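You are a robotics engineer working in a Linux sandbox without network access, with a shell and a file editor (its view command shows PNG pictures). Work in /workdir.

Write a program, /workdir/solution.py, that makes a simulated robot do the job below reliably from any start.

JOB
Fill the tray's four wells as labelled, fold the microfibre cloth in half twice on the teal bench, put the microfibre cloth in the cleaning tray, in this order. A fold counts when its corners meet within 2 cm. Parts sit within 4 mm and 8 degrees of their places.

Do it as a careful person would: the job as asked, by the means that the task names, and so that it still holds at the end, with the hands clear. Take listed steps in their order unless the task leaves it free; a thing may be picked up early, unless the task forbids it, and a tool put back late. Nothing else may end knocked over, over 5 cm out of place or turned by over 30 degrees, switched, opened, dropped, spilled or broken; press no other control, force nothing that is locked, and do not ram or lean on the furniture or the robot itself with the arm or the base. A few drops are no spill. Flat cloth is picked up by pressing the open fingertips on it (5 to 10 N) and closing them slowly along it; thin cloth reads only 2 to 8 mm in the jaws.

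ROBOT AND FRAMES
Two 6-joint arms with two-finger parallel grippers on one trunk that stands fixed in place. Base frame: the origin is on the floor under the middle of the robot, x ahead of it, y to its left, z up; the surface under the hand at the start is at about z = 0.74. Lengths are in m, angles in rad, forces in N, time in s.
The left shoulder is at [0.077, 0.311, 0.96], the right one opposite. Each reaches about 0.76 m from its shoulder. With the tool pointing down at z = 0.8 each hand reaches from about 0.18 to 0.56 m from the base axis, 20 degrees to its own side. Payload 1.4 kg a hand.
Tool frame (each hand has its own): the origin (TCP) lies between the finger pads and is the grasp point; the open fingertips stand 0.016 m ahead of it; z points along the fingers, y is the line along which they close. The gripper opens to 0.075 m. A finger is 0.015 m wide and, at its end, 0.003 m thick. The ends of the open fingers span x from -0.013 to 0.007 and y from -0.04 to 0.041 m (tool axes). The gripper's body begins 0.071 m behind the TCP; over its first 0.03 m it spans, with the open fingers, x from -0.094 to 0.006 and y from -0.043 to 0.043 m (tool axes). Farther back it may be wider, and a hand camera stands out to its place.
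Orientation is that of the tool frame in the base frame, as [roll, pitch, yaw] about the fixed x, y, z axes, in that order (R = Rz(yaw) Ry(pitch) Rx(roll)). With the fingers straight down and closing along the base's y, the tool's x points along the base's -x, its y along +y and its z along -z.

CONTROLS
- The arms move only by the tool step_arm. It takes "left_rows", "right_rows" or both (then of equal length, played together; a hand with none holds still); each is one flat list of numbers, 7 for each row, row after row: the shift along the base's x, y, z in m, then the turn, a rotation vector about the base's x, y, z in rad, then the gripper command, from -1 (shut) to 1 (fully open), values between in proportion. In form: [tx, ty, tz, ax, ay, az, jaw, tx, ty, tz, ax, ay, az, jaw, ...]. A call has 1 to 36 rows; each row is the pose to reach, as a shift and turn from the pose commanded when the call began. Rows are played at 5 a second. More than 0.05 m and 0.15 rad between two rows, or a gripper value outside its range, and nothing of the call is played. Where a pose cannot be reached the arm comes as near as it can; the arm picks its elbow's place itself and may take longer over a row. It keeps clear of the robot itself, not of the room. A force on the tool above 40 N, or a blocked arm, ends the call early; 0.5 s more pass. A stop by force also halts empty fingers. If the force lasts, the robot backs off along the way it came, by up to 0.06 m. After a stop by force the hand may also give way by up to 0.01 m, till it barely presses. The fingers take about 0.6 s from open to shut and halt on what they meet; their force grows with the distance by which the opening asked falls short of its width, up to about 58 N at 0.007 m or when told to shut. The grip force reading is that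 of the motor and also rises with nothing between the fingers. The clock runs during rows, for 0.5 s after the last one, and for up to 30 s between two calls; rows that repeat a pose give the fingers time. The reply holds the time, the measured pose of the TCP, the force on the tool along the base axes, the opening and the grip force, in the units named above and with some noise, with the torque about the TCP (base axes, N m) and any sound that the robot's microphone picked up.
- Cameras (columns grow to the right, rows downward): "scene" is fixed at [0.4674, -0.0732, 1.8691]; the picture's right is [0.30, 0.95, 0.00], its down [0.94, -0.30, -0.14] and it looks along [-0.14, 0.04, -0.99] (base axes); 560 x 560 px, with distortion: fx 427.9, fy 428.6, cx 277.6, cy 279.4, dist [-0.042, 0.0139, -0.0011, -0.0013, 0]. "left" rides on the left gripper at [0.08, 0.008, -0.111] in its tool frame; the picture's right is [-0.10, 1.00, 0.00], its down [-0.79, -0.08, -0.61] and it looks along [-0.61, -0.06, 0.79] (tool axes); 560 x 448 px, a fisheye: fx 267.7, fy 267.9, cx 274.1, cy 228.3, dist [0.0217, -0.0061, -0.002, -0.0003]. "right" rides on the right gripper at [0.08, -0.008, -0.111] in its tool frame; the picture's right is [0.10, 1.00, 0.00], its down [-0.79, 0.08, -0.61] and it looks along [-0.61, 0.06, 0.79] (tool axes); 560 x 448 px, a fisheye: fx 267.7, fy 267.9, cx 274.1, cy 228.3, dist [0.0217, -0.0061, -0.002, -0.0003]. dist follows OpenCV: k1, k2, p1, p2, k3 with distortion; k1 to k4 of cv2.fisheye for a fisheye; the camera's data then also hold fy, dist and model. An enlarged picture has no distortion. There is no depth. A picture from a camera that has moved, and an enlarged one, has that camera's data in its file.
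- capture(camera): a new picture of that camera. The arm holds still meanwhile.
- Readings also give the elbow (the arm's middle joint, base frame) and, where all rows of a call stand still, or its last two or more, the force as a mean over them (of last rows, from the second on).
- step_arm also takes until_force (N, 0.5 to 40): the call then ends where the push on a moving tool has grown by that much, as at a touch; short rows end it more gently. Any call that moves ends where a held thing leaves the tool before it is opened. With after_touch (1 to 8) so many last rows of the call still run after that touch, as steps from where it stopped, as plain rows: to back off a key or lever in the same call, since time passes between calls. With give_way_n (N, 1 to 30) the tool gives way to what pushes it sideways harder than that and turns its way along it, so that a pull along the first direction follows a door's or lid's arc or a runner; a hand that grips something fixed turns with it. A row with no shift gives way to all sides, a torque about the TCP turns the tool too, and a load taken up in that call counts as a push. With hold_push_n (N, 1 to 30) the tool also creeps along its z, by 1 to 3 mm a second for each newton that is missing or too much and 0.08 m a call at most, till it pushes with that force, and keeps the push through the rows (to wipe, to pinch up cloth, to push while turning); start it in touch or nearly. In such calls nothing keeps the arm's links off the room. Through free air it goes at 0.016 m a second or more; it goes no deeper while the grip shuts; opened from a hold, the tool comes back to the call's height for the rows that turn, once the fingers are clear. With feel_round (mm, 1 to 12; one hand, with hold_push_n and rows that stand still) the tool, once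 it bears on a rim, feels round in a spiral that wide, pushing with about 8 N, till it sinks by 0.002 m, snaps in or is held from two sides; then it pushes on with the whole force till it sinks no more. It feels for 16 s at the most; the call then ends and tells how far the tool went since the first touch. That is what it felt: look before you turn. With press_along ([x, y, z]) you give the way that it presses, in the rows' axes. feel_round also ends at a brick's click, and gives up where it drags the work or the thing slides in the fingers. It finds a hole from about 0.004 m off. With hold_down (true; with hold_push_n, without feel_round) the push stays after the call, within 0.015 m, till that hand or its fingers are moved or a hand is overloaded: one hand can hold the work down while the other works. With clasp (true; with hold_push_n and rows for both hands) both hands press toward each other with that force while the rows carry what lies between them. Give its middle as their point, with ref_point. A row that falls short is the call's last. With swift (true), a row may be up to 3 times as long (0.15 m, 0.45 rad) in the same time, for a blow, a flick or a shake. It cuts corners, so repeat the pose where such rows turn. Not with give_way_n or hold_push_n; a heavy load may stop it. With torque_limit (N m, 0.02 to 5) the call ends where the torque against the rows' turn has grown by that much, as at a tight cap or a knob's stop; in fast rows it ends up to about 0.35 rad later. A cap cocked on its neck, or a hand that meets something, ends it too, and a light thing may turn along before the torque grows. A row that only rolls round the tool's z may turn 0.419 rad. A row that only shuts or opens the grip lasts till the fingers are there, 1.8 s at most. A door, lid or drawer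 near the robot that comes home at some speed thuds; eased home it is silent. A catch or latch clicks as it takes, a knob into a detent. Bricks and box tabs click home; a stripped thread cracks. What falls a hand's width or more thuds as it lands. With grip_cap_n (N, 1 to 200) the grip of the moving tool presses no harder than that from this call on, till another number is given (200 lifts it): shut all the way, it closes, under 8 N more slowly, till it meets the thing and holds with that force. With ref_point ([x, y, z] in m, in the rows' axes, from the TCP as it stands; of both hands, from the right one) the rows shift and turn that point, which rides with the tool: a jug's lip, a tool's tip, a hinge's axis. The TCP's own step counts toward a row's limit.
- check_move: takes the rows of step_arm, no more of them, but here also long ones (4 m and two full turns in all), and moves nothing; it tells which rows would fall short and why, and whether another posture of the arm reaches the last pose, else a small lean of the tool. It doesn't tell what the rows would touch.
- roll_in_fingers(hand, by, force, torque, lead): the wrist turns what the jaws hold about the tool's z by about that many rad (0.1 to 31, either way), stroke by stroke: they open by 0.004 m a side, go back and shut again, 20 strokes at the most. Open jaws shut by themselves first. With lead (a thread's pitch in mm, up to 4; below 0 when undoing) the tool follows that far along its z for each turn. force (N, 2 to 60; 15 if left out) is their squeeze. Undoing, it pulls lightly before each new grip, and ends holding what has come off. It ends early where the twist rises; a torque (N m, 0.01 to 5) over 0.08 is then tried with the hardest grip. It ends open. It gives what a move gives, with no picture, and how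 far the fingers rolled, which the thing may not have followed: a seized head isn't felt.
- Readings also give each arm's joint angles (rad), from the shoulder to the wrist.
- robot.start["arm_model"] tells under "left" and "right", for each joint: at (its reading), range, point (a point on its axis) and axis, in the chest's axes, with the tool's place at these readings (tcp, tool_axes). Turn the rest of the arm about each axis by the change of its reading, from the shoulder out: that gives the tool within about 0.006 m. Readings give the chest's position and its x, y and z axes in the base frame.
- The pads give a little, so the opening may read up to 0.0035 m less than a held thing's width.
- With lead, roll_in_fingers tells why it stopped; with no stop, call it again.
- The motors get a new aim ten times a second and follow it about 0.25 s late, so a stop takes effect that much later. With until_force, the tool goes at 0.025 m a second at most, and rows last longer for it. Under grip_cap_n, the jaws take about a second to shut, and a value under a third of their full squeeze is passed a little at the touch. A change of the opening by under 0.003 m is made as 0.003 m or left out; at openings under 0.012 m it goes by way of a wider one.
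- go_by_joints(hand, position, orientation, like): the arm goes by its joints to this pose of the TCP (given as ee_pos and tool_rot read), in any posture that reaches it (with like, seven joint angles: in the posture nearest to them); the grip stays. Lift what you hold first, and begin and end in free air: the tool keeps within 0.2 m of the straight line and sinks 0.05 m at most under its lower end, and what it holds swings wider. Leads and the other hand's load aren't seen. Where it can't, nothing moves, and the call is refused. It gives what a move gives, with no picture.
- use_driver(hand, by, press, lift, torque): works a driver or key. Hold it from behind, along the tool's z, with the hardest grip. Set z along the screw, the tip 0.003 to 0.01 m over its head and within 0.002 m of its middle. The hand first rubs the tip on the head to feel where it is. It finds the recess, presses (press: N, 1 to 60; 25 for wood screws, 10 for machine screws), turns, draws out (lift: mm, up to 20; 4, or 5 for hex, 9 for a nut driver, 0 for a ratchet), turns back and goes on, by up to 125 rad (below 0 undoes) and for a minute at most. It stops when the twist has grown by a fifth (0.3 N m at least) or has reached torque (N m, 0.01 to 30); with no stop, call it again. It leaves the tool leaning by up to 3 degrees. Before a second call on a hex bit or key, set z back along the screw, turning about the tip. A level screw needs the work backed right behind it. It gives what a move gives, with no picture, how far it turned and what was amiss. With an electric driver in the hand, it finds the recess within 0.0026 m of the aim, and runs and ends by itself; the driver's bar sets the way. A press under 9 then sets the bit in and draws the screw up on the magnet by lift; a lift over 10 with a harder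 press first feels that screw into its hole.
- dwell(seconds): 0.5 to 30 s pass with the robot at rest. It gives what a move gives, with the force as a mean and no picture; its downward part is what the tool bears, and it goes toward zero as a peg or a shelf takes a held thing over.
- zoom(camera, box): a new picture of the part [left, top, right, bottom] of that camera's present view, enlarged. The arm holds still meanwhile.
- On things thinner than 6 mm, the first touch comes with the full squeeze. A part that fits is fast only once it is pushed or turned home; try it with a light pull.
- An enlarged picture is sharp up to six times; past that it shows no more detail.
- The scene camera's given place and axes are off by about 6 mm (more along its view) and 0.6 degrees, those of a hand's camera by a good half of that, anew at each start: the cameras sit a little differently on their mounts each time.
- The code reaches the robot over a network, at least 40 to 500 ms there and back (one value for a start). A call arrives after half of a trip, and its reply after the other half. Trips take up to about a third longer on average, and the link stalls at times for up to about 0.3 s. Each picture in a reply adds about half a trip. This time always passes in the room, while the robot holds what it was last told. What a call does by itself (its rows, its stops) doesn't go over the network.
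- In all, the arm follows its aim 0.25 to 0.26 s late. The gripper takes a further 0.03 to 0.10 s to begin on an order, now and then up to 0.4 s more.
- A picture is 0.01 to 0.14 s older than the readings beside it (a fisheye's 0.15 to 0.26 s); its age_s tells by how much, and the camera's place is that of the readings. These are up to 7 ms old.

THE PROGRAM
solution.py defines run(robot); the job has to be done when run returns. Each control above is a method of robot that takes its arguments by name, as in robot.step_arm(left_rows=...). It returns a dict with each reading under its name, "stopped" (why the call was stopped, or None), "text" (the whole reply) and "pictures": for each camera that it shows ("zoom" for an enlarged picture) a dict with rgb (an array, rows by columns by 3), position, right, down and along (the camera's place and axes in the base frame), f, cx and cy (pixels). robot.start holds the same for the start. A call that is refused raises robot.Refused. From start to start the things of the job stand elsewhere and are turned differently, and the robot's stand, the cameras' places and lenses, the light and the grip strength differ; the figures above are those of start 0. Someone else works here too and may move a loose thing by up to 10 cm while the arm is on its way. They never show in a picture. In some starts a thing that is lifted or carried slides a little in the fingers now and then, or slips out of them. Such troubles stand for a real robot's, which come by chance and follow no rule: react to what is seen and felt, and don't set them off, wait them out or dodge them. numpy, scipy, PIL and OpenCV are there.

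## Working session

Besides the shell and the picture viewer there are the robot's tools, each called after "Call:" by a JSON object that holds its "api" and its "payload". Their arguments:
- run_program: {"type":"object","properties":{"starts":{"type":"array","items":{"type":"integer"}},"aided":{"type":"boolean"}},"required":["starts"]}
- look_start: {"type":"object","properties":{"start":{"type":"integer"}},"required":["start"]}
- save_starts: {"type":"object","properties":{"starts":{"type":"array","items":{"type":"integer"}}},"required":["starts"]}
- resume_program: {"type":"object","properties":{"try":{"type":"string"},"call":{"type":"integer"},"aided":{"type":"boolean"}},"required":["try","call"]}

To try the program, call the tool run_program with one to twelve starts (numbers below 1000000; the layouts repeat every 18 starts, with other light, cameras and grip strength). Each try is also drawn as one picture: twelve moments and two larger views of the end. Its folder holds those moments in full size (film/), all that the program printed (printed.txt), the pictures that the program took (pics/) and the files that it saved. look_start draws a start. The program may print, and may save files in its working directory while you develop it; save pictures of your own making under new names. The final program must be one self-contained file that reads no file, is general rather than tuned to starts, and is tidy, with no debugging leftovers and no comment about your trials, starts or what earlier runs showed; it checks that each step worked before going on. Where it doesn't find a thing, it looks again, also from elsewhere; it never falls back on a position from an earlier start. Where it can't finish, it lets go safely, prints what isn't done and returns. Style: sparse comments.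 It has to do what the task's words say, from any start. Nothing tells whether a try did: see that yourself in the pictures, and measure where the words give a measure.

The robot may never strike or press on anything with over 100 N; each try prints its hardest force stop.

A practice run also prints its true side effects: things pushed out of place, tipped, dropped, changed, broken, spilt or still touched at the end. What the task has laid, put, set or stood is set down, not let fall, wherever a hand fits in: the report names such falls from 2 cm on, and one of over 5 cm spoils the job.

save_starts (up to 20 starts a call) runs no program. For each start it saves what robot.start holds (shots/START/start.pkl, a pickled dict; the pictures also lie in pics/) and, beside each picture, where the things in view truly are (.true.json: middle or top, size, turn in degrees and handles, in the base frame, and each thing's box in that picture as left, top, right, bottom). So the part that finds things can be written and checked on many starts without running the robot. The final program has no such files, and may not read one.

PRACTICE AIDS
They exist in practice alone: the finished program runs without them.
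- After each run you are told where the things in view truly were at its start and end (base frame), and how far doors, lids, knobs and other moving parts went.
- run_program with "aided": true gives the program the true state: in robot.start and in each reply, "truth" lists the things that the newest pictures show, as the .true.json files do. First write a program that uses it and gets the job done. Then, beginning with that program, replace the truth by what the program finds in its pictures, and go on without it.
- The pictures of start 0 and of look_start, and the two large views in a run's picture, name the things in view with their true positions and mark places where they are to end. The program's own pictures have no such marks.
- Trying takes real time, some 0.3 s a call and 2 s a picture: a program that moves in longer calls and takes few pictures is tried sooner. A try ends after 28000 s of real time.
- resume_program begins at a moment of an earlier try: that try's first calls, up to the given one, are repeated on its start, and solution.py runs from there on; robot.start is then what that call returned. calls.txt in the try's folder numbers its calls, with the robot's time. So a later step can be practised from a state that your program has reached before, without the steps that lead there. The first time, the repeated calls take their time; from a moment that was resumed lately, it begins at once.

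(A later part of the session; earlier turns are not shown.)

View /workdir/tmp/m.png

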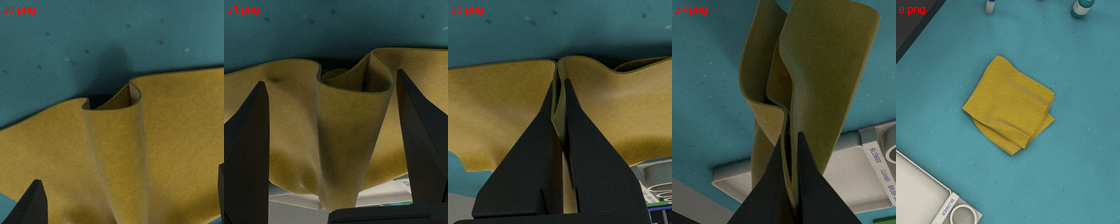

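```bash
cd /workdir; ls; wc -l src/*.py exp*.py harness.py; cat src/10_base.py src/20_cam.py
```

```text
__pycache__
build.sh
core.py
dev.py
dry.py
exp.py
exp2.py
exp3.py
exp4.py
harness.py
mont.py
pics
runs
shots
show.sh
solution.py
src
start0
sum.sh
tmp
vis.py
zm.sh
   142 src/10_base.py
   192 src/20_cam.py
   420 src/30_arm.py
    52 src/60_sheet.py
    80 src/70_fold.py
   506 exp.py
   225 exp2.py
   140 exp3.py
   185 exp4.py
    35 harness.py
  1977 total
"""Fill the tray's wells, fold the cloth twice and lay it in the tray.

The scene camera maps the specks in the bench top. The hand cameras find themselves
on that map, which gives each arm's joint errors; all moves are planned in true poses.
"""
import re

import cv2
import numpy as np
from scipy import ndimage
from scipy.optimize import least_squares
from scipy.spatial import cKDTree
from scipy.spatial.transform import Rotation

BENCH = 0.74
UP = np.array([0.0, 0.0, 1.0])
DOWN = np.diag([-1.0, 1.0, -1.0])
OPEN = 0.075
TIP = 0.016
JOINTS = [0, 1, 3, 4, 5, 6]


class Trouble(Exception):
    """A step that did not work."""


class OutOfReach(Trouble):
    """A move that the arm cannot make."""


# ---------------------------------------------------------------- geometry

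def rot(v):
    return cv2.Rodrigues(np.asarray(v, float))[0]


def rotvec(R):
    return Rotation.from_matrix(R).as_rotvec()


def nearest_rotation(M):
    u, _, v = np.linalg.svd(np.asarray(M, float))
    return u @ v


def norm(v):
    return np.linalg.norm(v, axis=-1)


def unit(v):
    v = np.asarray(v, float)
    return v / (norm(v)[..., None] + 1e-12)


def wrap(a):
    return (a + np.pi) % (2 * np.pi) - np.pi


def heading(a):
    return np.array([np.cos(a), np.sin(a), 0.0])


def bearing(v):
    return np.arctan2(v[1], v[0])


def at(p, z):
    return np.array([p[0], p[1], z])


def tool(yaw, tilt=0.0):
    """Fingers down, leaning by tilt toward the heading yaw, closing across it."""
    return rot([0, 0, yaw]) @ rot([0, -tilt, 0]) @ DOWN


def yaw_tilt(R):
    yaw = bearing(np.cross(R[:, 1], UP))
    return yaw, np.arctan2(R[:, 2] @ heading(yaw), -R[2, 2])


def skew(v):
    return np.cross(np.eye(3), np.asarray(v)[..., None, :])


def line(a, b, step=0.025, turn=0.1, rows=1):
    """Poses (position, rotation, opening) from after a up to b."""
    w = rotvec(b[1] @ a[1].T)
    n = int(max(rows, np.ceil(norm(b[0] - a[0]) / step), np.ceil(norm(w) / turn)))
    return [(a[0] + (b[0] - a[0]) * s, rot(w * s) @ a[1], a[2] + (b[2] - a[2]) * s)
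            for s in np.arange(1, n + 1) / n]


def route(poses, **pace):
    return [p for a, b in zip(poses, poses[1:]) for p in line(a, b, **pace)]


class Chain:
    """Kinematics of one arm."""

    def __init__(self, model, chest):
        self.q0 = np.array(model['at'])[JOINTS]
        self.limits = np.array(model['range'])[JOINTS]
        self.points = np.array(model['point'])[JOINTS] + chest
        self.axes = unit(np.array(model['axis'])[JOINTS])
        self.p0 = np.array(model['tcp']) + chest
        self.R0 = nearest_rotation(np.array(model['tool_axes']).T)

    def frames(self, q):
        R, t, points, axes = np.eye(3), np.zeros(3), [], []
        for point, axis, angle in zip(self.points, self.axes, q - self.q0):
            points.append(R @ point + t)
            axes.append(R @ axis)
            R = R @ rot(axis * angle)
            t = points[-1] - R @ point
        return R @ self.p0 + t, R @ self.R0, np.array(points), np.array(axes)

    def pose(self, q):
        return self.frames(q)[:2]

    def solve(self, p, R, q):
        """Joint angles for a pose, and how far they miss it."""
        for _ in range(30):
            now, turned, points, axes = self.frames(q)
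            miss = np.r_[p - now, 0.2 * rotvec(R @ turned.T)]
            if np.abs(miss).max() < 3e-5:
                break
            J = np.vstack([np.cross(axes, now - points).T, 0.2 * axes.T])
            step = np.linalg.solve(J.T @ J + 1e-5 * np.eye(6), J.T @ miss)
            q = q + step * min(1.0, 0.4 / np.abs(step).max())
            q[2] = max(q[2], 0.3)
        return q, norm(miss)

    def load(self, q):
        """Rough gravity torque on each joint."""
        p, _, points, axes = self.frames(q)
        centres = [points[0], (points[1] + points[2]) / 2, (points[2] + points[3]) / 2,
                   points[4], points[5], 0.7 * points[5] + 0.3 * p]
        masses = np.array([0.0, 1.2, 0.9, 0.4, 0.35, 0.7])
        levers = np.triu(np.ones((6, 6)))[..., None] * (np.array(centres) - points[:, None])
        return (axes * np.cross(masses @ levers, -9.8 * UP)).sum(1)


# ---------------------------------------------------------------- cameras

class View:
    """A picture with its camera."""

    def __init__(self, picture):
        self.rgb = picture['rgb']
        self.p = np.array(picture['position'], float)
        self.R = nearest_rotation(np.array([picture[k] for k in ('right', 'down', 'along')]).T)
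        self.f = np.array([picture['f'], picture.get('fy', picture['f'])])
        self.c = np.array([picture['cx'], picture['cy']])
        self.model = picture.get('model')
        self.k = np.array(picture.get('dist', []), float)
        self.hand = None

    def _distort(self, x):
        if self.model != 'radial':
            return x
        k, a, b = self.k, x[..., :1], x[..., 1:]
        r = np.minimum(a * a + b * b, 2.0)
        tangent = [2 * k[2] * a * b + k[3] * (r + 2 * a * a), 2 * k[3] * a * b + k[2] * (r + 2 * b * b)]
        return x * (1 + k[0] * r + k[1] * r ** 2 + k[4] * r ** 3) + np.concatenate(tangent, -1)

    def _fisheye(self, t):
        return 1 + sum(k * t ** (2 * i + 2) for i, k in enumerate(self.k))

    def project(self, points):
        X = (np.asarray(points, float) - self.p) @ self.R
        if self.model == 'fisheye':
            t = np.minimum(np.arctan2(norm(X[..., :2]), X[..., 2]), 1.6)[..., None]
            x = unit(X[..., :2]) * t * self._fisheye(t)
        else:
            x = self._distort(X[..., :2] / np.maximum(X[..., 2:], 1e-3))
        return x * self.f + self.c

    def rays(self, pixels):
        """Directions in the camera's axes."""
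        d = (np.asarray(pixels, float) - self.c) / self.f
        if self.model == 'fisheye':
            t = r = norm(d)[..., None]
            for _ in range(6):
                t = r / self._fisheye(t)
            return np.concatenate([unit(d) * np.sin(t), np.cos(t)], -1)
        x = d
        for _ in range(6):
            x = x + d - self._distort(x)
        return unit(np.concatenate([x, np.ones_like(x[..., :1])], -1))

    def ground(self, pixels, z=BENCH):
        d = self.rays(pixels) @ self.R.T
        return self.p + d * (z - self.p[2]) / np.minimum(d[..., 2:], -1e-3)

    def inside(self, pixels, margin=0):
        size = np.array(self.rgb.shape[1::-1])
        ok = ((pixels >= margin) & (pixels <= size - 1 - margin)).all(-1)
        return ok & (norm(pixels - self.c) < 285 - margin) if self.model == 'fisheye' else ok

    def box(self, points, margin=4):
        """A square zoom box round some points."""
        px = self.project(points).reshape(-1, 2)
        size = np.array(self.rgb.shape[1::-1]) - 1
        half = np.clip(np.ptp(px, axis=0).max() / 2 + margin, 35, size.min() / 2)
        mid = np.clip((px.min(0) + px.max(0)) / 2, half, size - half)
        return [int(v) for v in np.r_[mid - half, mid + half]]


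def sample(image, pixels):
    flat = np.asarray(pixels, np.float32).reshape(-1, 2)
    padded = np.zeros((-(-len(flat) // 1000) * 1000, 2), np.float32)
    padded[:len(flat)] = flat
    out = cv2.remap(image, padded.reshape(-1, 1000, 2), None, cv2.INTER_LINEAR, borderMode=cv2.BORDER_REPLICATE)
    return out.reshape(len(padded), -1)[:len(flat)].reshape(np.shape(pixels)[:-1] + image.shape[2:])


def channels(rgb, blur=3):
    return np.moveaxis(cv2.medianBlur(rgb, blur).astype(np.float32) + 2, -1, 0)


def teal(rgb):
    r, g, b = channels(rgb, 5)
    return (r < 0.82 * g) & (b > 0.75 * g) & (b < 1.4 * g) & (g > 40)


def specks(rgb, least):
    """Light and dark specks in the bench top: pixels and signed strengths."""
    bench = ndimage.binary_closing(teal(rgb), iterations=2).astype(np.uint8)
    bench = cv2.erode(bench, np.ones((11, 11), np.uint8), borderValue=0) > 0
    if bench.sum() < 500:
        return np.zeros((0, 2)), np.zeros(0)
    grey = np.log(rgb.astype(np.float32) @ np.float32([0.3, 0.4, 0.3]) + 8)
    d = cv2.GaussianBlur(grey, (0, 0), 1.1) - cv2.GaussianBlur(grey, (0, 0), 2.2)
    d /= 1.48 * np.median(np.abs(d[bench])) + 1e-6
    size = np.abs(d)
    y, x = np.nonzero(bench & (size > least) & (size >= cv2.dilate(size, np.ones((7, 7), np.uint8))))
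    xx = d[y, x + 1] + d[y, x - 1] - 2 * d[y, x]
    yy = d[y + 1, x] + d[y - 1, x] - 2 * d[y, x]
    xy = (d[y + 1, x + 1] + d[y - 1, x - 1] - d[y + 1, x - 1] - d[y - 1, x + 1]) / 4
    round_ = xx * yy - xy ** 2 > 0.13 * (xx + yy) ** 2
    x, y, xx, yy = x[round_], y[round_], xx[round_], yy[round_]
    return np.c_[x - (d[y, x + 1] - d[y, x - 1]) / (2 * xx), y - (d[y + 1, x] - d[y - 1, x]) / (2 * yy)], d[y, x]


def bench_hits(p, R, rays, pivot):
    """Where rays meet the bench, and how that follows a shift and a turn about pivot."""
    w = rays @ R.T
    fall = np.minimum(w[:, 2], -0.05)
    reach = (BENCH - p[2]) / fall
    hits = p + w * reach[:, None]
    A = np.tile(np.eye(3)[:2], (len(w), 1, 1))
    A[:, :, 2] = -w[:, :2] / fall[:, None]
    return hits[:, :2], np.concatenate([A, -A @ skew(hits - pivot)], 2), reach


def moved(p, R, x, pivot):
    return pivot + x[:3] + rot(x[3:]) @ (p - pivot), rot(x[3:]) @ R


class SpeckMap:
    """The bench's specks as the scene camera sees them."""

    def __init__(self, view):
        self.p, self.R = view.p, view.R
        self.rays, self.signs = np.zeros((0, 3)), np.zeros(0)
        self.place(self.p, self.R)

    def place(self, p, R):
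        self.p, self.R = p, R
        self.xy, self.J, _ = bench_hits(p, R, self.rays, p)
        self.tree = cKDTree(np.c_[self.xy, self.signs])

    def add(self, view):
        pixels, strength = specks(view.rgb, 4.5)
        rays, signs = view.rays(pixels), np.sign(strength)
        new = self.tree.query(np.c_[bench_hits(self.p, self.R, rays, self.p)[0], signs])[0] > 0.002
        self.rays, self.signs = np.vstack([self.rays, rays[new]]), np.r_[self.signs, signs[new]]
        self.place(self.p, self.R)

    def _search(self, hits, J, noise, signs, prior, beam=120):
        """Beam search over the pairings of specks, with a Kalman update for each."""
        X, P, score = np.zeros((1, 6)), prior[None], np.zeros(1)
        for hit, Ji, N, sign in zip(hits, J, noise, signs):
            guess = hit + X @ Ji.T
            PJ = P @ Ji.T
            S = Ji @ PJ + 2 * N
            W = np.linalg.inv(S)
            k = 24 if len(X) < beam else 6
            e = self.xy[self.tree.query(np.c_[guess, np.full(len(X), sign)], k)[1]] - guess[:, None]
            gain = np.log(6.4e-5) - 0.5 * (np.log(np.linalg.det(S))[:, None] + np.einsum('bki,bij,bkj->bk', e, W, e))
            gain = (np.c_[gain, np.full(len(X), np.log(0.4))] + score[:, None]).ravel()
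            best = np.argsort(-gain)[:beam]
            b, c = np.divmod(best, k + 1)
            K = (PJ @ W)[b] * (c < k)[:, None, None]
            X = X[b] + np.einsum('bij,bj->bi', K, e[b, np.minimum(c, k - 1)])
            P, score = P[b] - K @ PJ[b].transpose(0, 2, 1), gain[best]
        return X[0], P[0], score[0]

    def locate(self, view, pivot, shift, turn):
        """The camera's true pose, its information, and how it follows the scene camera's pose."""
        pixels, strength = specks(view.rgb, 3.8)
        if len(pixels) < 6 or len(self.xy) < 100:
            return None
        rays, signs = view.rays(pixels), np.sign(strength)
        hits, J, reach = bench_hits(view.p, view.R, rays, pivot)
        usable = (reach < 0.5) & (np.abs(J[:, :, 2]).max(1) < 3) & (self.tree.query(np.c_[hits, signs])[0] < 0.04)
        keep = [i for i in np.argsort(-np.minimum(np.abs(strength), 9) / np.sqrt(reach)) if usable[i]]
        if len(keep) < 6:
            return None
        rays, signs, hits, J, reach = rays[keep], signs[keep], hits[keep], J[keep], reach[keep]
        noise = J[:, :, :3] @ J[:, :, :3].transpose(0, 2, 1) * (reach[:, None, None] * 0.0026) ** 2
        noise += np.eye(2) * 0.0004 ** 2
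        prior = np.diag(np.repeat([shift, turn], 3) ** 2)
        x, C, score = self._search(hits[:45], J[:45], noise[:45], signs[:45], prior)
        if score < (25 if turn > 0.02 else 12):
            return None
        guess = hits + J @ x
        for _ in range(5):
            match = self.tree.query(np.c_[guess, signs])[1]
            e = self.xy[match] - guess
            good = np.einsum('ni,nij,nj->n', e, np.linalg.inv(noise + J @ C @ J.transpose(0, 2, 1)), e) < 8
            p, R = moved(view.p, view.R, x, pivot)
            hits, J, _ = bench_hits(p, R, rays, pivot + x[:3])
            JW = J[good].transpose(0, 2, 1) @ np.linalg.inv(noise[good])
            info = (JW @ J[good]).sum(0)
            C = np.linalg.inv(info + np.linalg.inv(prior))
            dx = C @ (np.einsum('nij,nj->i', JW, (self.xy[match] - hits)[good]) - np.linalg.solve(prior, x))
            x = np.r_[x[:3] + dx[:3], rotvec(rot(dx[3:]) @ rot(x[3:]))]
            guess = hits + J @ dx
        if good.sum() < 8:
            return None
        return moved(view.p, view.R, x, pivot), C, C @ (JW @ self.J[match[good]]).sum(0)
```

```bash
cd /workdir; cat src/30_arm.py
```

```text
# ---------------------------------------------------------------- arms

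# An arm's errors: joint offsets, sag under load and backlash, the camera's seat, and the
# tool's shift in the middle of its work space, where the readings are nearly right.
ERROR_MEAN = np.r_[0, -0.005, 0, 0, 0, 0, 0, 0.0007, 0, 0.0073, 0.007, 0,
                   -0.003, -0.0017, -0.0004, -0.0008, -0.003, -0.0018, np.zeros(9)]
ERROR_SPREAD = np.r_[0.008, 0.01, 0.01, 0.065, 0.05, 0.06, 1e-5, 0.0005, 0.0007, 0.003, 0.005, 0.003,
                     np.full(6, 0.001), np.full(3, 0.0006), np.full(3, 0.005), np.full(3, 0.0012)]
SCENE_SPREAD = np.array([0.006, 0.006, 0.012, 0.01, 0.01, 0.01])
WOBBLE = np.diag(np.repeat([0.0006, 0.0025], 3) ** 2)
FRICTION = np.array([0.008, 0.024, 0.021, 0.021, 0.019, 0.015])
JERK = np.array([0.001, 0.0015, 0.004, 0.001, 0.001, 0.001])
STIFFNESS = np.array([80.0, 80.0, 80.0, 10.0, 10.0, 10.0])
FINGER_APEX = np.array([0.0058, 0.0395, 0.0160])


class Arm:
    def __init__(self, name, start):
        self.name, self.side = name, 1 if name == 'left' else -1
        self.chain = Chain(start['arm_model'][name], np.array(start['chest position']))
        self.shoulder = self.chain.points[0]
        self.read(start)
        middle = self.chain.solve(np.array([0.4, 0.3 * self.side, 0.85]), DOWN, self.q)[0]
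        self.middle = middle, np.array([np.ones(6), self.chain.load(middle), np.zeros(6)])
        self.fixes = []
        self.adopt(ERROR_MEAN)
        self.aim, self.jaw = self.q.copy(), self.opening
        self.friction, self.droop = FRICTION, np.zeros(6)
        self.plain = View(start['pictures'][name])
        p, R = self.chain.pose(self.q)
        self.mount = R.T @ (self.plain.p - p), R.T @ self.plain.R

    def read(self, reply):
        p = np.array(reply[self.name + '_ee_pos'])
        R = Rotation.from_euler('xyz', reply[self.name + '_tool_rot']).as_matrix()
        q = np.array(reply[self.name + '_joint angles'])[JOINTS]
        exact, miss = self.chain.solve(p, R, q)
        self.q = exact if miss < 1e-3 and np.abs(exact - q).max() < 0.01 else q
        self.opening = reply[self.name + '_opening']
        self.grip = reply[self.name + '_grasp_force']
        self.force = np.array(reply[self.name + '_ft_force'])

    def adopt(self, errors):
        self.errors, self.shift = errors, np.zeros(3)
        p, _, self.middle_gradient = self.model(*self.middle)
        self.shift = self.chain.pose(self.middle[0])[0] - p + errors[24:]

    def edge(self):
        """Where each joint stands in its friction's dead band, from -1 to 1."""
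        return np.clip((self.aim - self.q - self.droop) / self.friction, -1, 1)

    def terms(self):
        return np.array([np.ones(6), self.chain.load(self.q), self.edge()])

    def model(self, q, terms):
        """The tool's true pose at these readings, and its gradient by the joints' errors."""
        p, R, points, axes = self.chain.frames(q + (terms * self.errors[:18].reshape(3, 6)).sum(0))
        J = np.vstack([np.cross(axes, p - points).T, axes.T])
        return p + self.shift, R, np.hstack([J * term for term in terms])

    def pose(self):
        return self.model(self.q, self.terms())[:2]

    def state(self):
        return (*self.pose(), self.jaw)

    def camera(self, p, R):
        return p + R @ (self.mount[0] + self.errors[18:21]), R @ rot(self.errors[21:24]) @ self.mount[1]

    def view_from(self, p, R):
        self.plain.p, self.plain.R = self.camera(p, R)
        return self.plain

    def joints(self, p, R, near=None):
        """Readings at which the tool truly has this pose, or None."""
        if near is None:
            swing = self.side * -bearing(p - self.shoulder)
            roll = wrap(yaw_tilt(R)[0] - bearing(p - self.shoulder))
            near = np.array([swing, 0.8, 1.2, 1.0, 1.57, self.side * roll])
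        q, miss = self.chain.solve(p - self.shift, R, near + self.errors[:6])
        q = q - self.errors[:6] - self.errors[6:12] * self.chain.load(q)
        room = np.minimum(q - self.chain.limits[:, 0], self.chain.limits[:, 1] - q)
        return q if miss < 5e-4 and room.min() > 0.02 and q[2] > 0.38 else None

    def misfit(self, fix):
        """How far a camera fix lies from the error model, and the model's gradient."""
        p, R, J = self.model(fix['q'], fix['terms'])
        J[:3] -= self.middle_gradient[:3]
        cp, cR = self.camera(p, R)
        turn = fix['pose'][1] @ cR.T
        miss = np.r_[fix['pose'][0] + turn @ (p - cp) - p, rotvec(turn)]
        seat = np.block([[R, skew(cp - p) @ R], [np.zeros((3, 3)), R]])
        return miss, np.hstack([J, seat, np.eye(6)[:, :3]])

    def strain(self, force):
        """The lead of the joints that makes the tool push with this force."""
        p, _, points, axes = self.chain.frames(self.q)
        return np.cross(axes, p - points) @ force / STIFFNESS

    def aims(self, path):
        """Joint aims for a path: each joint is led by its friction."""
        q, way, out = self.q, self.edge(), []
        for p, R, jaw in path:
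            target = self.joints(p, R, q)
            if target is None:
                raise OutOfReach(f'the {self.name} hand cannot reach {np.round(p, 2)}')
            step = target - q
            way = np.where(np.abs(step) > 0.0015, np.sign(step), way)
            aim = target + self.droop + way * (self.friction - self.errors[12:18])
            out.append((np.clip(aim, self.chain.limits[:, 0] + 0.002, self.chain.limits[:, 1] - 0.002), jaw))
            q = target
        return out

    def nudge(self, p, R):
        """The aim for a small correction, by the joints that make it most surely."""
        now, turned, J = self.model(self.q, self.terms())
        weights = np.array([1.0, 1.0, 0.5, 0.05, 0.05, 0.05])
        miss, J = np.r_[p - now, rotvec(R @ turned.T)] * weights, J[:, :6] * weights[:, None]
        edge, options = self.edge(), []
        for chosen in np.ndindex(2, 2, 2, 2, 2, 2):
            moving, step = np.array(chosen, bool), np.zeros(6)
            A = J[:, moving]
            step[moving] = np.linalg.solve(A.T @ A + 1e-4 * np.eye(A.shape[1]), A.T @ miss)
            doubt = moving * norm(J.T) * (JERK + 0.03 * self.friction * (1 - edge * np.sign(step)))
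            options.append((norm(np.r_[miss - J @ step, doubt]), step))
        step = min(options, key=lambda option: option[0])[1]
        slack = np.sign(step) - edge * (step != 0)
        return self.aim + step + slack * (0.95 * self.friction - self.errors[12:18])


def finger_shift(view, mount):
    """Shift and roll of the camera's seat that put the open fingertips where they are seen."""
    p, R = mount
    centre = FINGER_APEX * [1, 0, 1]
    across = np.array([0.0, 1.0, 0.0])
    sight = unit((centre - p) * [1, 0, 1])
    back = np.cross(across, sight)
    back *= -np.sign(back[2])
    view.p, view.R = p, R
    span, found = np.arange(-0.012, 0.012, 0.0001), []
    grey = cv2.GaussianBlur(view.rgb.astype(np.float32).mean(2), (0, 0), 0.6)
    for side in (-1, 1):
        grid = centre + (side * FINGER_APEX[1] + span)[None, :, None] * across + span[:, None, None] * back
        patch = sample(grey, view.project(grid))
        dark, light = np.percentile(patch[-30:], 10), np.median(patch[:120])
        labels = ndimage.label(patch < (dark + light) / 2)[0]
        finger = labels == np.bincount(labels[-1], minlength=2)[1:].argmax() + 1
        rows = np.nonzero(finger.sum(1) >= 10)[0]
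        if light < 1.5 * dark + 8 or len(rows) < 50 or rows[0] < 30:
            return None
        y, x = np.nonzero(finger[rows[0]:rows[0] + 30])
        if not 700 < len(x) < 1500:
            return None
        found.append([side * FINGER_APEX[1] + span[0] + 0.0001 * x.mean(), span[0] + 0.0001 * (rows[0] + y.mean())])
    (y0, h0), (y1, h1) = found
    scale = 2 * FINGER_APEX[1] / (y1 - y0)
    seen = centre + (y0 + y1) / 2 * across + ((h0 + h1) / 2 - 0.0017) * back
    roll = rot(np.cross(unit((y1 - y0) * across + (h1 - h0) * back), across))
    return np.r_[centre - scale * roll @ (seen - p) - p, rotvec(roll)]


class Rig:
    """The robot, moved and read in true poses."""

    def __init__(self, robot):
        self.robot = robot
        self.left, self.right = self.arms = [Arm(name, robot.start) for name in ('left', 'right')]
        self.scene = View(robot.start['pictures']['scene'])
        self.map = SpeckMap(self.scene)
        self.calibrated = False

    @staticmethod
    def _steps(aims):
        """Rows of joint aims, split until each is short enough for the robot."""
        def split(a, b):
            for arm in aims:
                (p0, R0), (p1, R1) = arm.chain.pose(a[arm][0]), arm.chain.pose(b[arm][0])
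                if norm(p1 - p0) > 0.047 or norm(rotvec(R1 @ R0.T)) > 0.143:
                    middle = {arm: ((a[arm][0] + b[arm][0]) / 2, b[arm][1]) for arm in aims}
                    return split(a, middle) + split(middle, b)
            return [b]

        steps = [{arm: (arm.aim, arm.jaw) for arm in aims}]
        for i in range(max(len(a) for a in aims.values())):
            steps += split(steps[-1], {arm: a[min(i, len(a) - 1)] for arm, a in aims.items()})
        return steps[1:]

    @staticmethod
    def _rows(steps):
        rows = {}
        for arm in steps[0]:
            p0, R0 = arm.chain.pose(arm.aim)
            poses = [(*arm.chain.pose(step[arm][0]), step[arm][1]) for step in steps]
            rows[arm.name + '_rows'] = [float(v) for p, R, jaw in poses for v in
                                        (*(p - p0), *rotvec(R @ R0.T), np.clip(2 * jaw / OPEN - 1, -1, 1))]
        return rows

    def send(self, aims, free=True, **options):
        """Play joint aims; returns why the robot stopped, if it did."""
        steps = self._steps(aims)
        for chunk in np.array_split(np.array(steps), -(-len(steps) // 36)):
            reply = self.robot.step_arm(**self._rows(chunk), **options)
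            stop = reply['stopped']
            short = dict(re.findall(r'(left|right) hand out of reach[^:]*: rows? (\d+)', reply['text']))
            for arm in self.arms:
                before = arm.q
                arm.read(reply)
                if arm in aims and short and not stop:
                    arm.aim, arm.jaw = chunk[min(map(int, short.values())) - 1][arm]
                    if arm.name in short:
                        arm.aim = arm.q + arm.droop + np.clip(arm.aim - arm.q - arm.droop, -arm.friction, arm.friction)
                elif arm in aims:
                    self._track(arm, before, [step[arm] for step in chunk], stop, free and not options)
                elif stop and 'measured one' in stop and f'{arm.name} hand' in stop:
                    arm.aim = arm.q.copy()
            if stop or short:
                return stop or 'out of reach'
        return None

    @staticmethod
    def _track(arm, before, steps, stop, free):
        """Keep account of the commanded joints and of how far the arm droops below them."""
        start, (arm.aim, arm.jaw) = arm.aim, steps[-1]
        if stop and "row's line" in stop:
            here = arm.chain.pose(arm.q)[0]
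            ends = [start] + [step[0] for step in steps]
            dense = [a + (b - a) * s for a, b in zip(ends, ends[1:]) for s in np.linspace(0, 1, 10)]
            arm.aim = min(dense, key=lambda q: norm(arm.chain.pose(q)[0] - here))
        elif stop:
            arm.aim = arm.q.copy()
        elif free:
            lag = arm.aim - arm.q - arm.droop
            last_step = steps[-1][0] - ([start] + [s[0] for s in steps if np.any(s[0] != steps[-1][0])])[-1]
            led = (np.abs(arm.q - before) > 0.003) & (lag * last_step > 0) & (np.abs(lag) > 0.4 * arm.friction)
            arm.droop += np.where(led | (np.abs(lag) > arm.friction), 0.7 * (lag - np.sign(lag) * arm.friction), 0)
        if stop:
            arm.jaw = arm.opening if steps[-1][1] > arm.opening else max(steps[-1][1], 0.0)

    def play(self, paths, rest=1, **options):
        aims = {}
        for arm, path in paths.items():
            before = path[-2] if len(path) > 1 else arm.state()
            ease = [line(before, path[-1], 1, 1, 10)[i] for i in (5, 8, 9)]
            far = norm(path[-1][0] - before[0]) > 0.008 or norm(rotvec(path[-1][1] @ before[1].T)) > 0.03
            aims[arm] = arm.aims(path[:-1] + ease if far else path)
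        count = max(len(a) for a in aims.values()) + rest
        return self.send({arm: a + a[-1:] * (count - len(a)) for arm, a in aims.items()}, **options)

    def move(self, arm, p=None, R=None, jaw=None, step=0.025, **options):
        now = arm.state()
        goal = [a if b is None else b for a, b in zip(now, (p, R, jaw))]
        return self.play({arm: line(now, goal, step)}, **options)

    def settle(self, goals, within=0.0007, tries=5):
        """Nudge hands onto their poses."""
        for _ in range(tries):
            off = {arm: goal for arm, goal in goals.items() if norm((arm.pose()[0] - goal[0]) * [1, 1, 0.4]) > within
                   or norm(rotvec(goal[1] @ arm.pose()[1].T)) > 0.02 + 5 * within}
            if not off:
                return
            self.send({arm: [(arm.nudge(*goal[:2]), arm.jaw)] * 2 for arm, goal in off.items()})

    def feel_friction(self):
        """Rock all joints to find how far each lags its aim."""
        lags = []
        for way in (1, -1):
            self.send({arm: [(arm.aim + way * (2 * arm.friction + 0.04 * s), arm.jaw) for s in (0, 0.5, 0.8, 0.95, 1, 1)]
                       for arm in self.arms}, free=False)
            lags.append([arm.aim - arm.q for arm in self.arms])
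        for arm, ahead, back in zip(self.arms, *lags):
            arm.friction, arm.droop = np.clip((ahead - back) / 2, 0.5 * FRICTION, 2 * FRICTION), (ahead + back) / 2

    def swing(self, goals):
        """Go by the joints through free air."""
        aims = {}
        for arm, (p, R, jaw) in goals.items():
            q = arm.joints(p, R)
            if q is None:
                raise OutOfReach(f'the {arm.name} hand cannot reach {np.round(p, 2)}')
            q = q + arm.droop + np.sign(q - arm.q) * arm.friction
            n = max(2, int(np.abs(q - arm.aim).max() / 0.085) + 2)
            shares = np.sin(np.linspace(0, np.pi / 2, n + 1)[1:]) * 0.5 + np.arange(1, n + 1) / n * 0.5
            aims[arm] = [(arm.aim + (q - arm.aim) * s, jaw) for s in (*shares, 1, 1)]
        return self.send(aims)

    def grip(self, jaws, rows=3, rest=2, **options):
        return self.send({arm: [(arm.aim, arm.jaw + (jaw - arm.jaw) * min(1, k / rows)) for k in range(1, rows + rest + 1)]
                          for arm, jaw in jaws.items()}, **options)

    def overhead(self, points=None):
        """The scene camera's picture, or the part of it round some points."""
        if points is None:
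            view = View(self.robot.capture(camera='scene')['pictures']['scene'])
        else:
            view = View(self.robot.zoom(camera='scene', box=self.scene.box(points))['pictures']['zoom'])
        view.p, view.R = self.map.p, self.map.R
        return view

    def look(self, arm, points=None, learn=True):
        """A hand camera's picture, whole (which can also refine the arm's model) or round some points."""
        if points is None:
            view = View(self.robot.capture(camera=arm.name)['pictures'][arm.name])
        else:
            box = arm.view_from(*arm.pose()).box(points)
            view = View(self.robot.zoom(camera=arm.name, box=box)['pictures']['zoom'])
        view.p, view.R = arm.camera(*arm.pose())
        if points is None and learn:
            spread = (0.004, 0.015) if len(arm.fixes) > 2 else (0.006, 0.06)
            found = self.map.locate(view, arm.pose()[0], *spread)
            if found:
                arm.fixes.append(dict(q=arm.q, terms=arm.terms(), pose=found[0], C=found[1], follows=found[2],
                                      pivot=arm.pose()[0]))
                del arm.fixes[14:-30]
                self.fit([arm])
                view.p, view.R = arm.camera(*arm.pose())
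        view.hand = (*arm.pose(), arm.opening)
        return view

    def fit(self, arms):
        """Fit the arms' errors to their fixes; until calibrated, the scene camera's pose too."""
        size = len(ERROR_MEAN)
        spread = np.r_[np.tile(ERROR_SPREAD, len(arms)), SCENE_SPREAD * (1e-4 if self.calibrated else 1)]
        scene = np.zeros(6)
        for _ in range(2 if self.calibrated else 4):
            H = np.diag(spread ** -2.0)
            g = -H @ np.concatenate([arm.errors - ERROR_MEAN for arm in arms] + [scene])
            for i, arm in enumerate(arms):
                for fix in arm.fixes:
                    miss, J = arm.misfit(fix)
                    miss = miss + fix['follows'] @ scene
                    A = np.zeros((6, len(spread)))
                    A[:, i * size:(i + 1) * size], A[:, -6:] = J, -fix['follows']
                    W = np.linalg.inv(fix['C'] + WOBBLE)
                    if self.calibrated:
                        W /= max(1.0, miss @ W @ miss / 15)
                    H, g = H + A.T @ W @ A, g + A.T @ W @ miss
            step = np.linalg.solve(H, g)
            for i, arm in enumerate(arms):
                arm.adopt(arm.errors + step[i * size:(i + 1) * size])
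            scene = scene + step[-6:]
        return scene

    def park(self, *arms):
        self.rise(*arms)
        self.swing({arm: (np.array([0.13, 0.57 * arm.side, 1.0]), tool(1.2 * arm.side, 0.3), arm.jaw) for arm in arms})

    def rise(self, *arms, height=0.93):
        """Lift hands straight up, drawing in and leaning out as far as the reach needs."""
        paths = {}
        for arm in arms:
            path = [arm.state()]
            while path[-1][0][2] < height - 0.005:
                p, R, jaw = path[-1]
                out = unit(at(p - arm.shoulder, 0))
                ways = [(p + 0.02 * UP - pull * out, rot(lean * np.cross(out, UP)) @ R, jaw)
                        for pull, lean in ((0, 0), (0, 0.04), (0.01, 0.06), (0.025, 0.08), (-0.01, -0.06))]
                way = next((w for w in ways if arm.joints(w[0], w[1]) is not None), None)
                if way is None:
                    break
                path.append(way)
            if len(path) > 1:
                paths[arm] = path[1:]
        if paths:
            self.play(paths, rest=0)

    def survey(self):
        """Add the bench's specks within reach to the map."""
        self.scene = whole = self.overhead()
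        bench = teal(whole.rgb)
        half = 0.21 * whole.f[0] / (whole.p[2] - BENCH)
        pixels = np.argwhere(bench)[::37, ::-1]
        places = whole.ground(pixels)
        pixels = pixels[(places[:, 0] < 0.9) & (np.abs(places[:, 1]) < 0.58)]
        total = len(pixels)
        while len(pixels) > 0.04 * total:
            centres = np.clip(pixels[::7], half, np.array(bench.shape[::-1]) - 1 - half)
            covered = np.abs(pixels[None] - centres[:, None]).max(2) < half - 2
            best = covered.sum(1).argmax()
            if not covered[best].any():
                break
            box = [int(v) for v in np.r_[centres[best] - half, centres[best] + half]]
            self.map.add(View(self.robot.zoom(camera='scene', box=box)['pictures']['zoom']))
            pixels = pixels[~covered[best]]

    def calibrate(self):
        """Find the arms' joint errors, the cameras' seats and the scene camera's true pose."""
        self.park(*self.arms)
        self.survey()
        seats = {arm: [] for arm in self.arms}
        stations = [(0.40, 0.33, 0.93, -0.5, 0.25), (0.55, 0.27, 0.92, 0.1, 0.55), (0.47, 0.15, 0.91, 0.5, 0.35),
                    (0.44, 0.17, 0.90, -0.9, 0.15), (0.34, 0.19, 0.91, 0.0, 0.05), (0.50, 0.20, 0.90, -0.2, 0.35),
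                    (0.48, 0.28, 0.91, -0.7, 0.35), (0.38, 0.22, 0.92, 0.3, 0.2)]
        for n, (x, y, z, yaw, tilt) in enumerate(stations):
            if n >= 5 and all(len(arm.fixes) >= 4 and len(seats[arm]) >= 2 for arm in self.arms):
                break
            self.swing({arm: (np.array([x, y * arm.side, z]), tool(yaw * arm.side, tilt), OPEN) for arm in self.arms})
            if n == 0:
                self.feel_friction()
            for arm in self.arms:
                self.look(arm)
                if len(seats[arm]) < 3:
                    p, R = arm.pose()
                    seat = finger_shift(self.look(arm, p + np.array([[0, 0.052, TIP], [0, -0.052, TIP]]) @ R.T), arm.mount)
                    if seat is not None:
                        seats[arm].append(seat)
        for arm in self.arms:
            if len(arm.fixes) < 3:
                raise Trouble(f'the {arm.name} camera does not find the bench')
            if seats[arm]:
                seat = np.median(seats[arm], axis=0)
                arm.mount = arm.mount[0] + seat[:3], rot(seat[3:]) @ arm.mount[1]
        scene = self.fit(self.arms)
        self.map.place(*moved(self.map.p, self.map.R, scene, self.map.p))
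        self.scene.p, self.scene.R = self.map.p, self.map.R
        for arm in self.arms:
            for fix in arm.fixes:
                fix['pose'] = moved(*fix['pose'], fix['follows'] @ scene, fix['pivot'])
        self.calibrated = True
```

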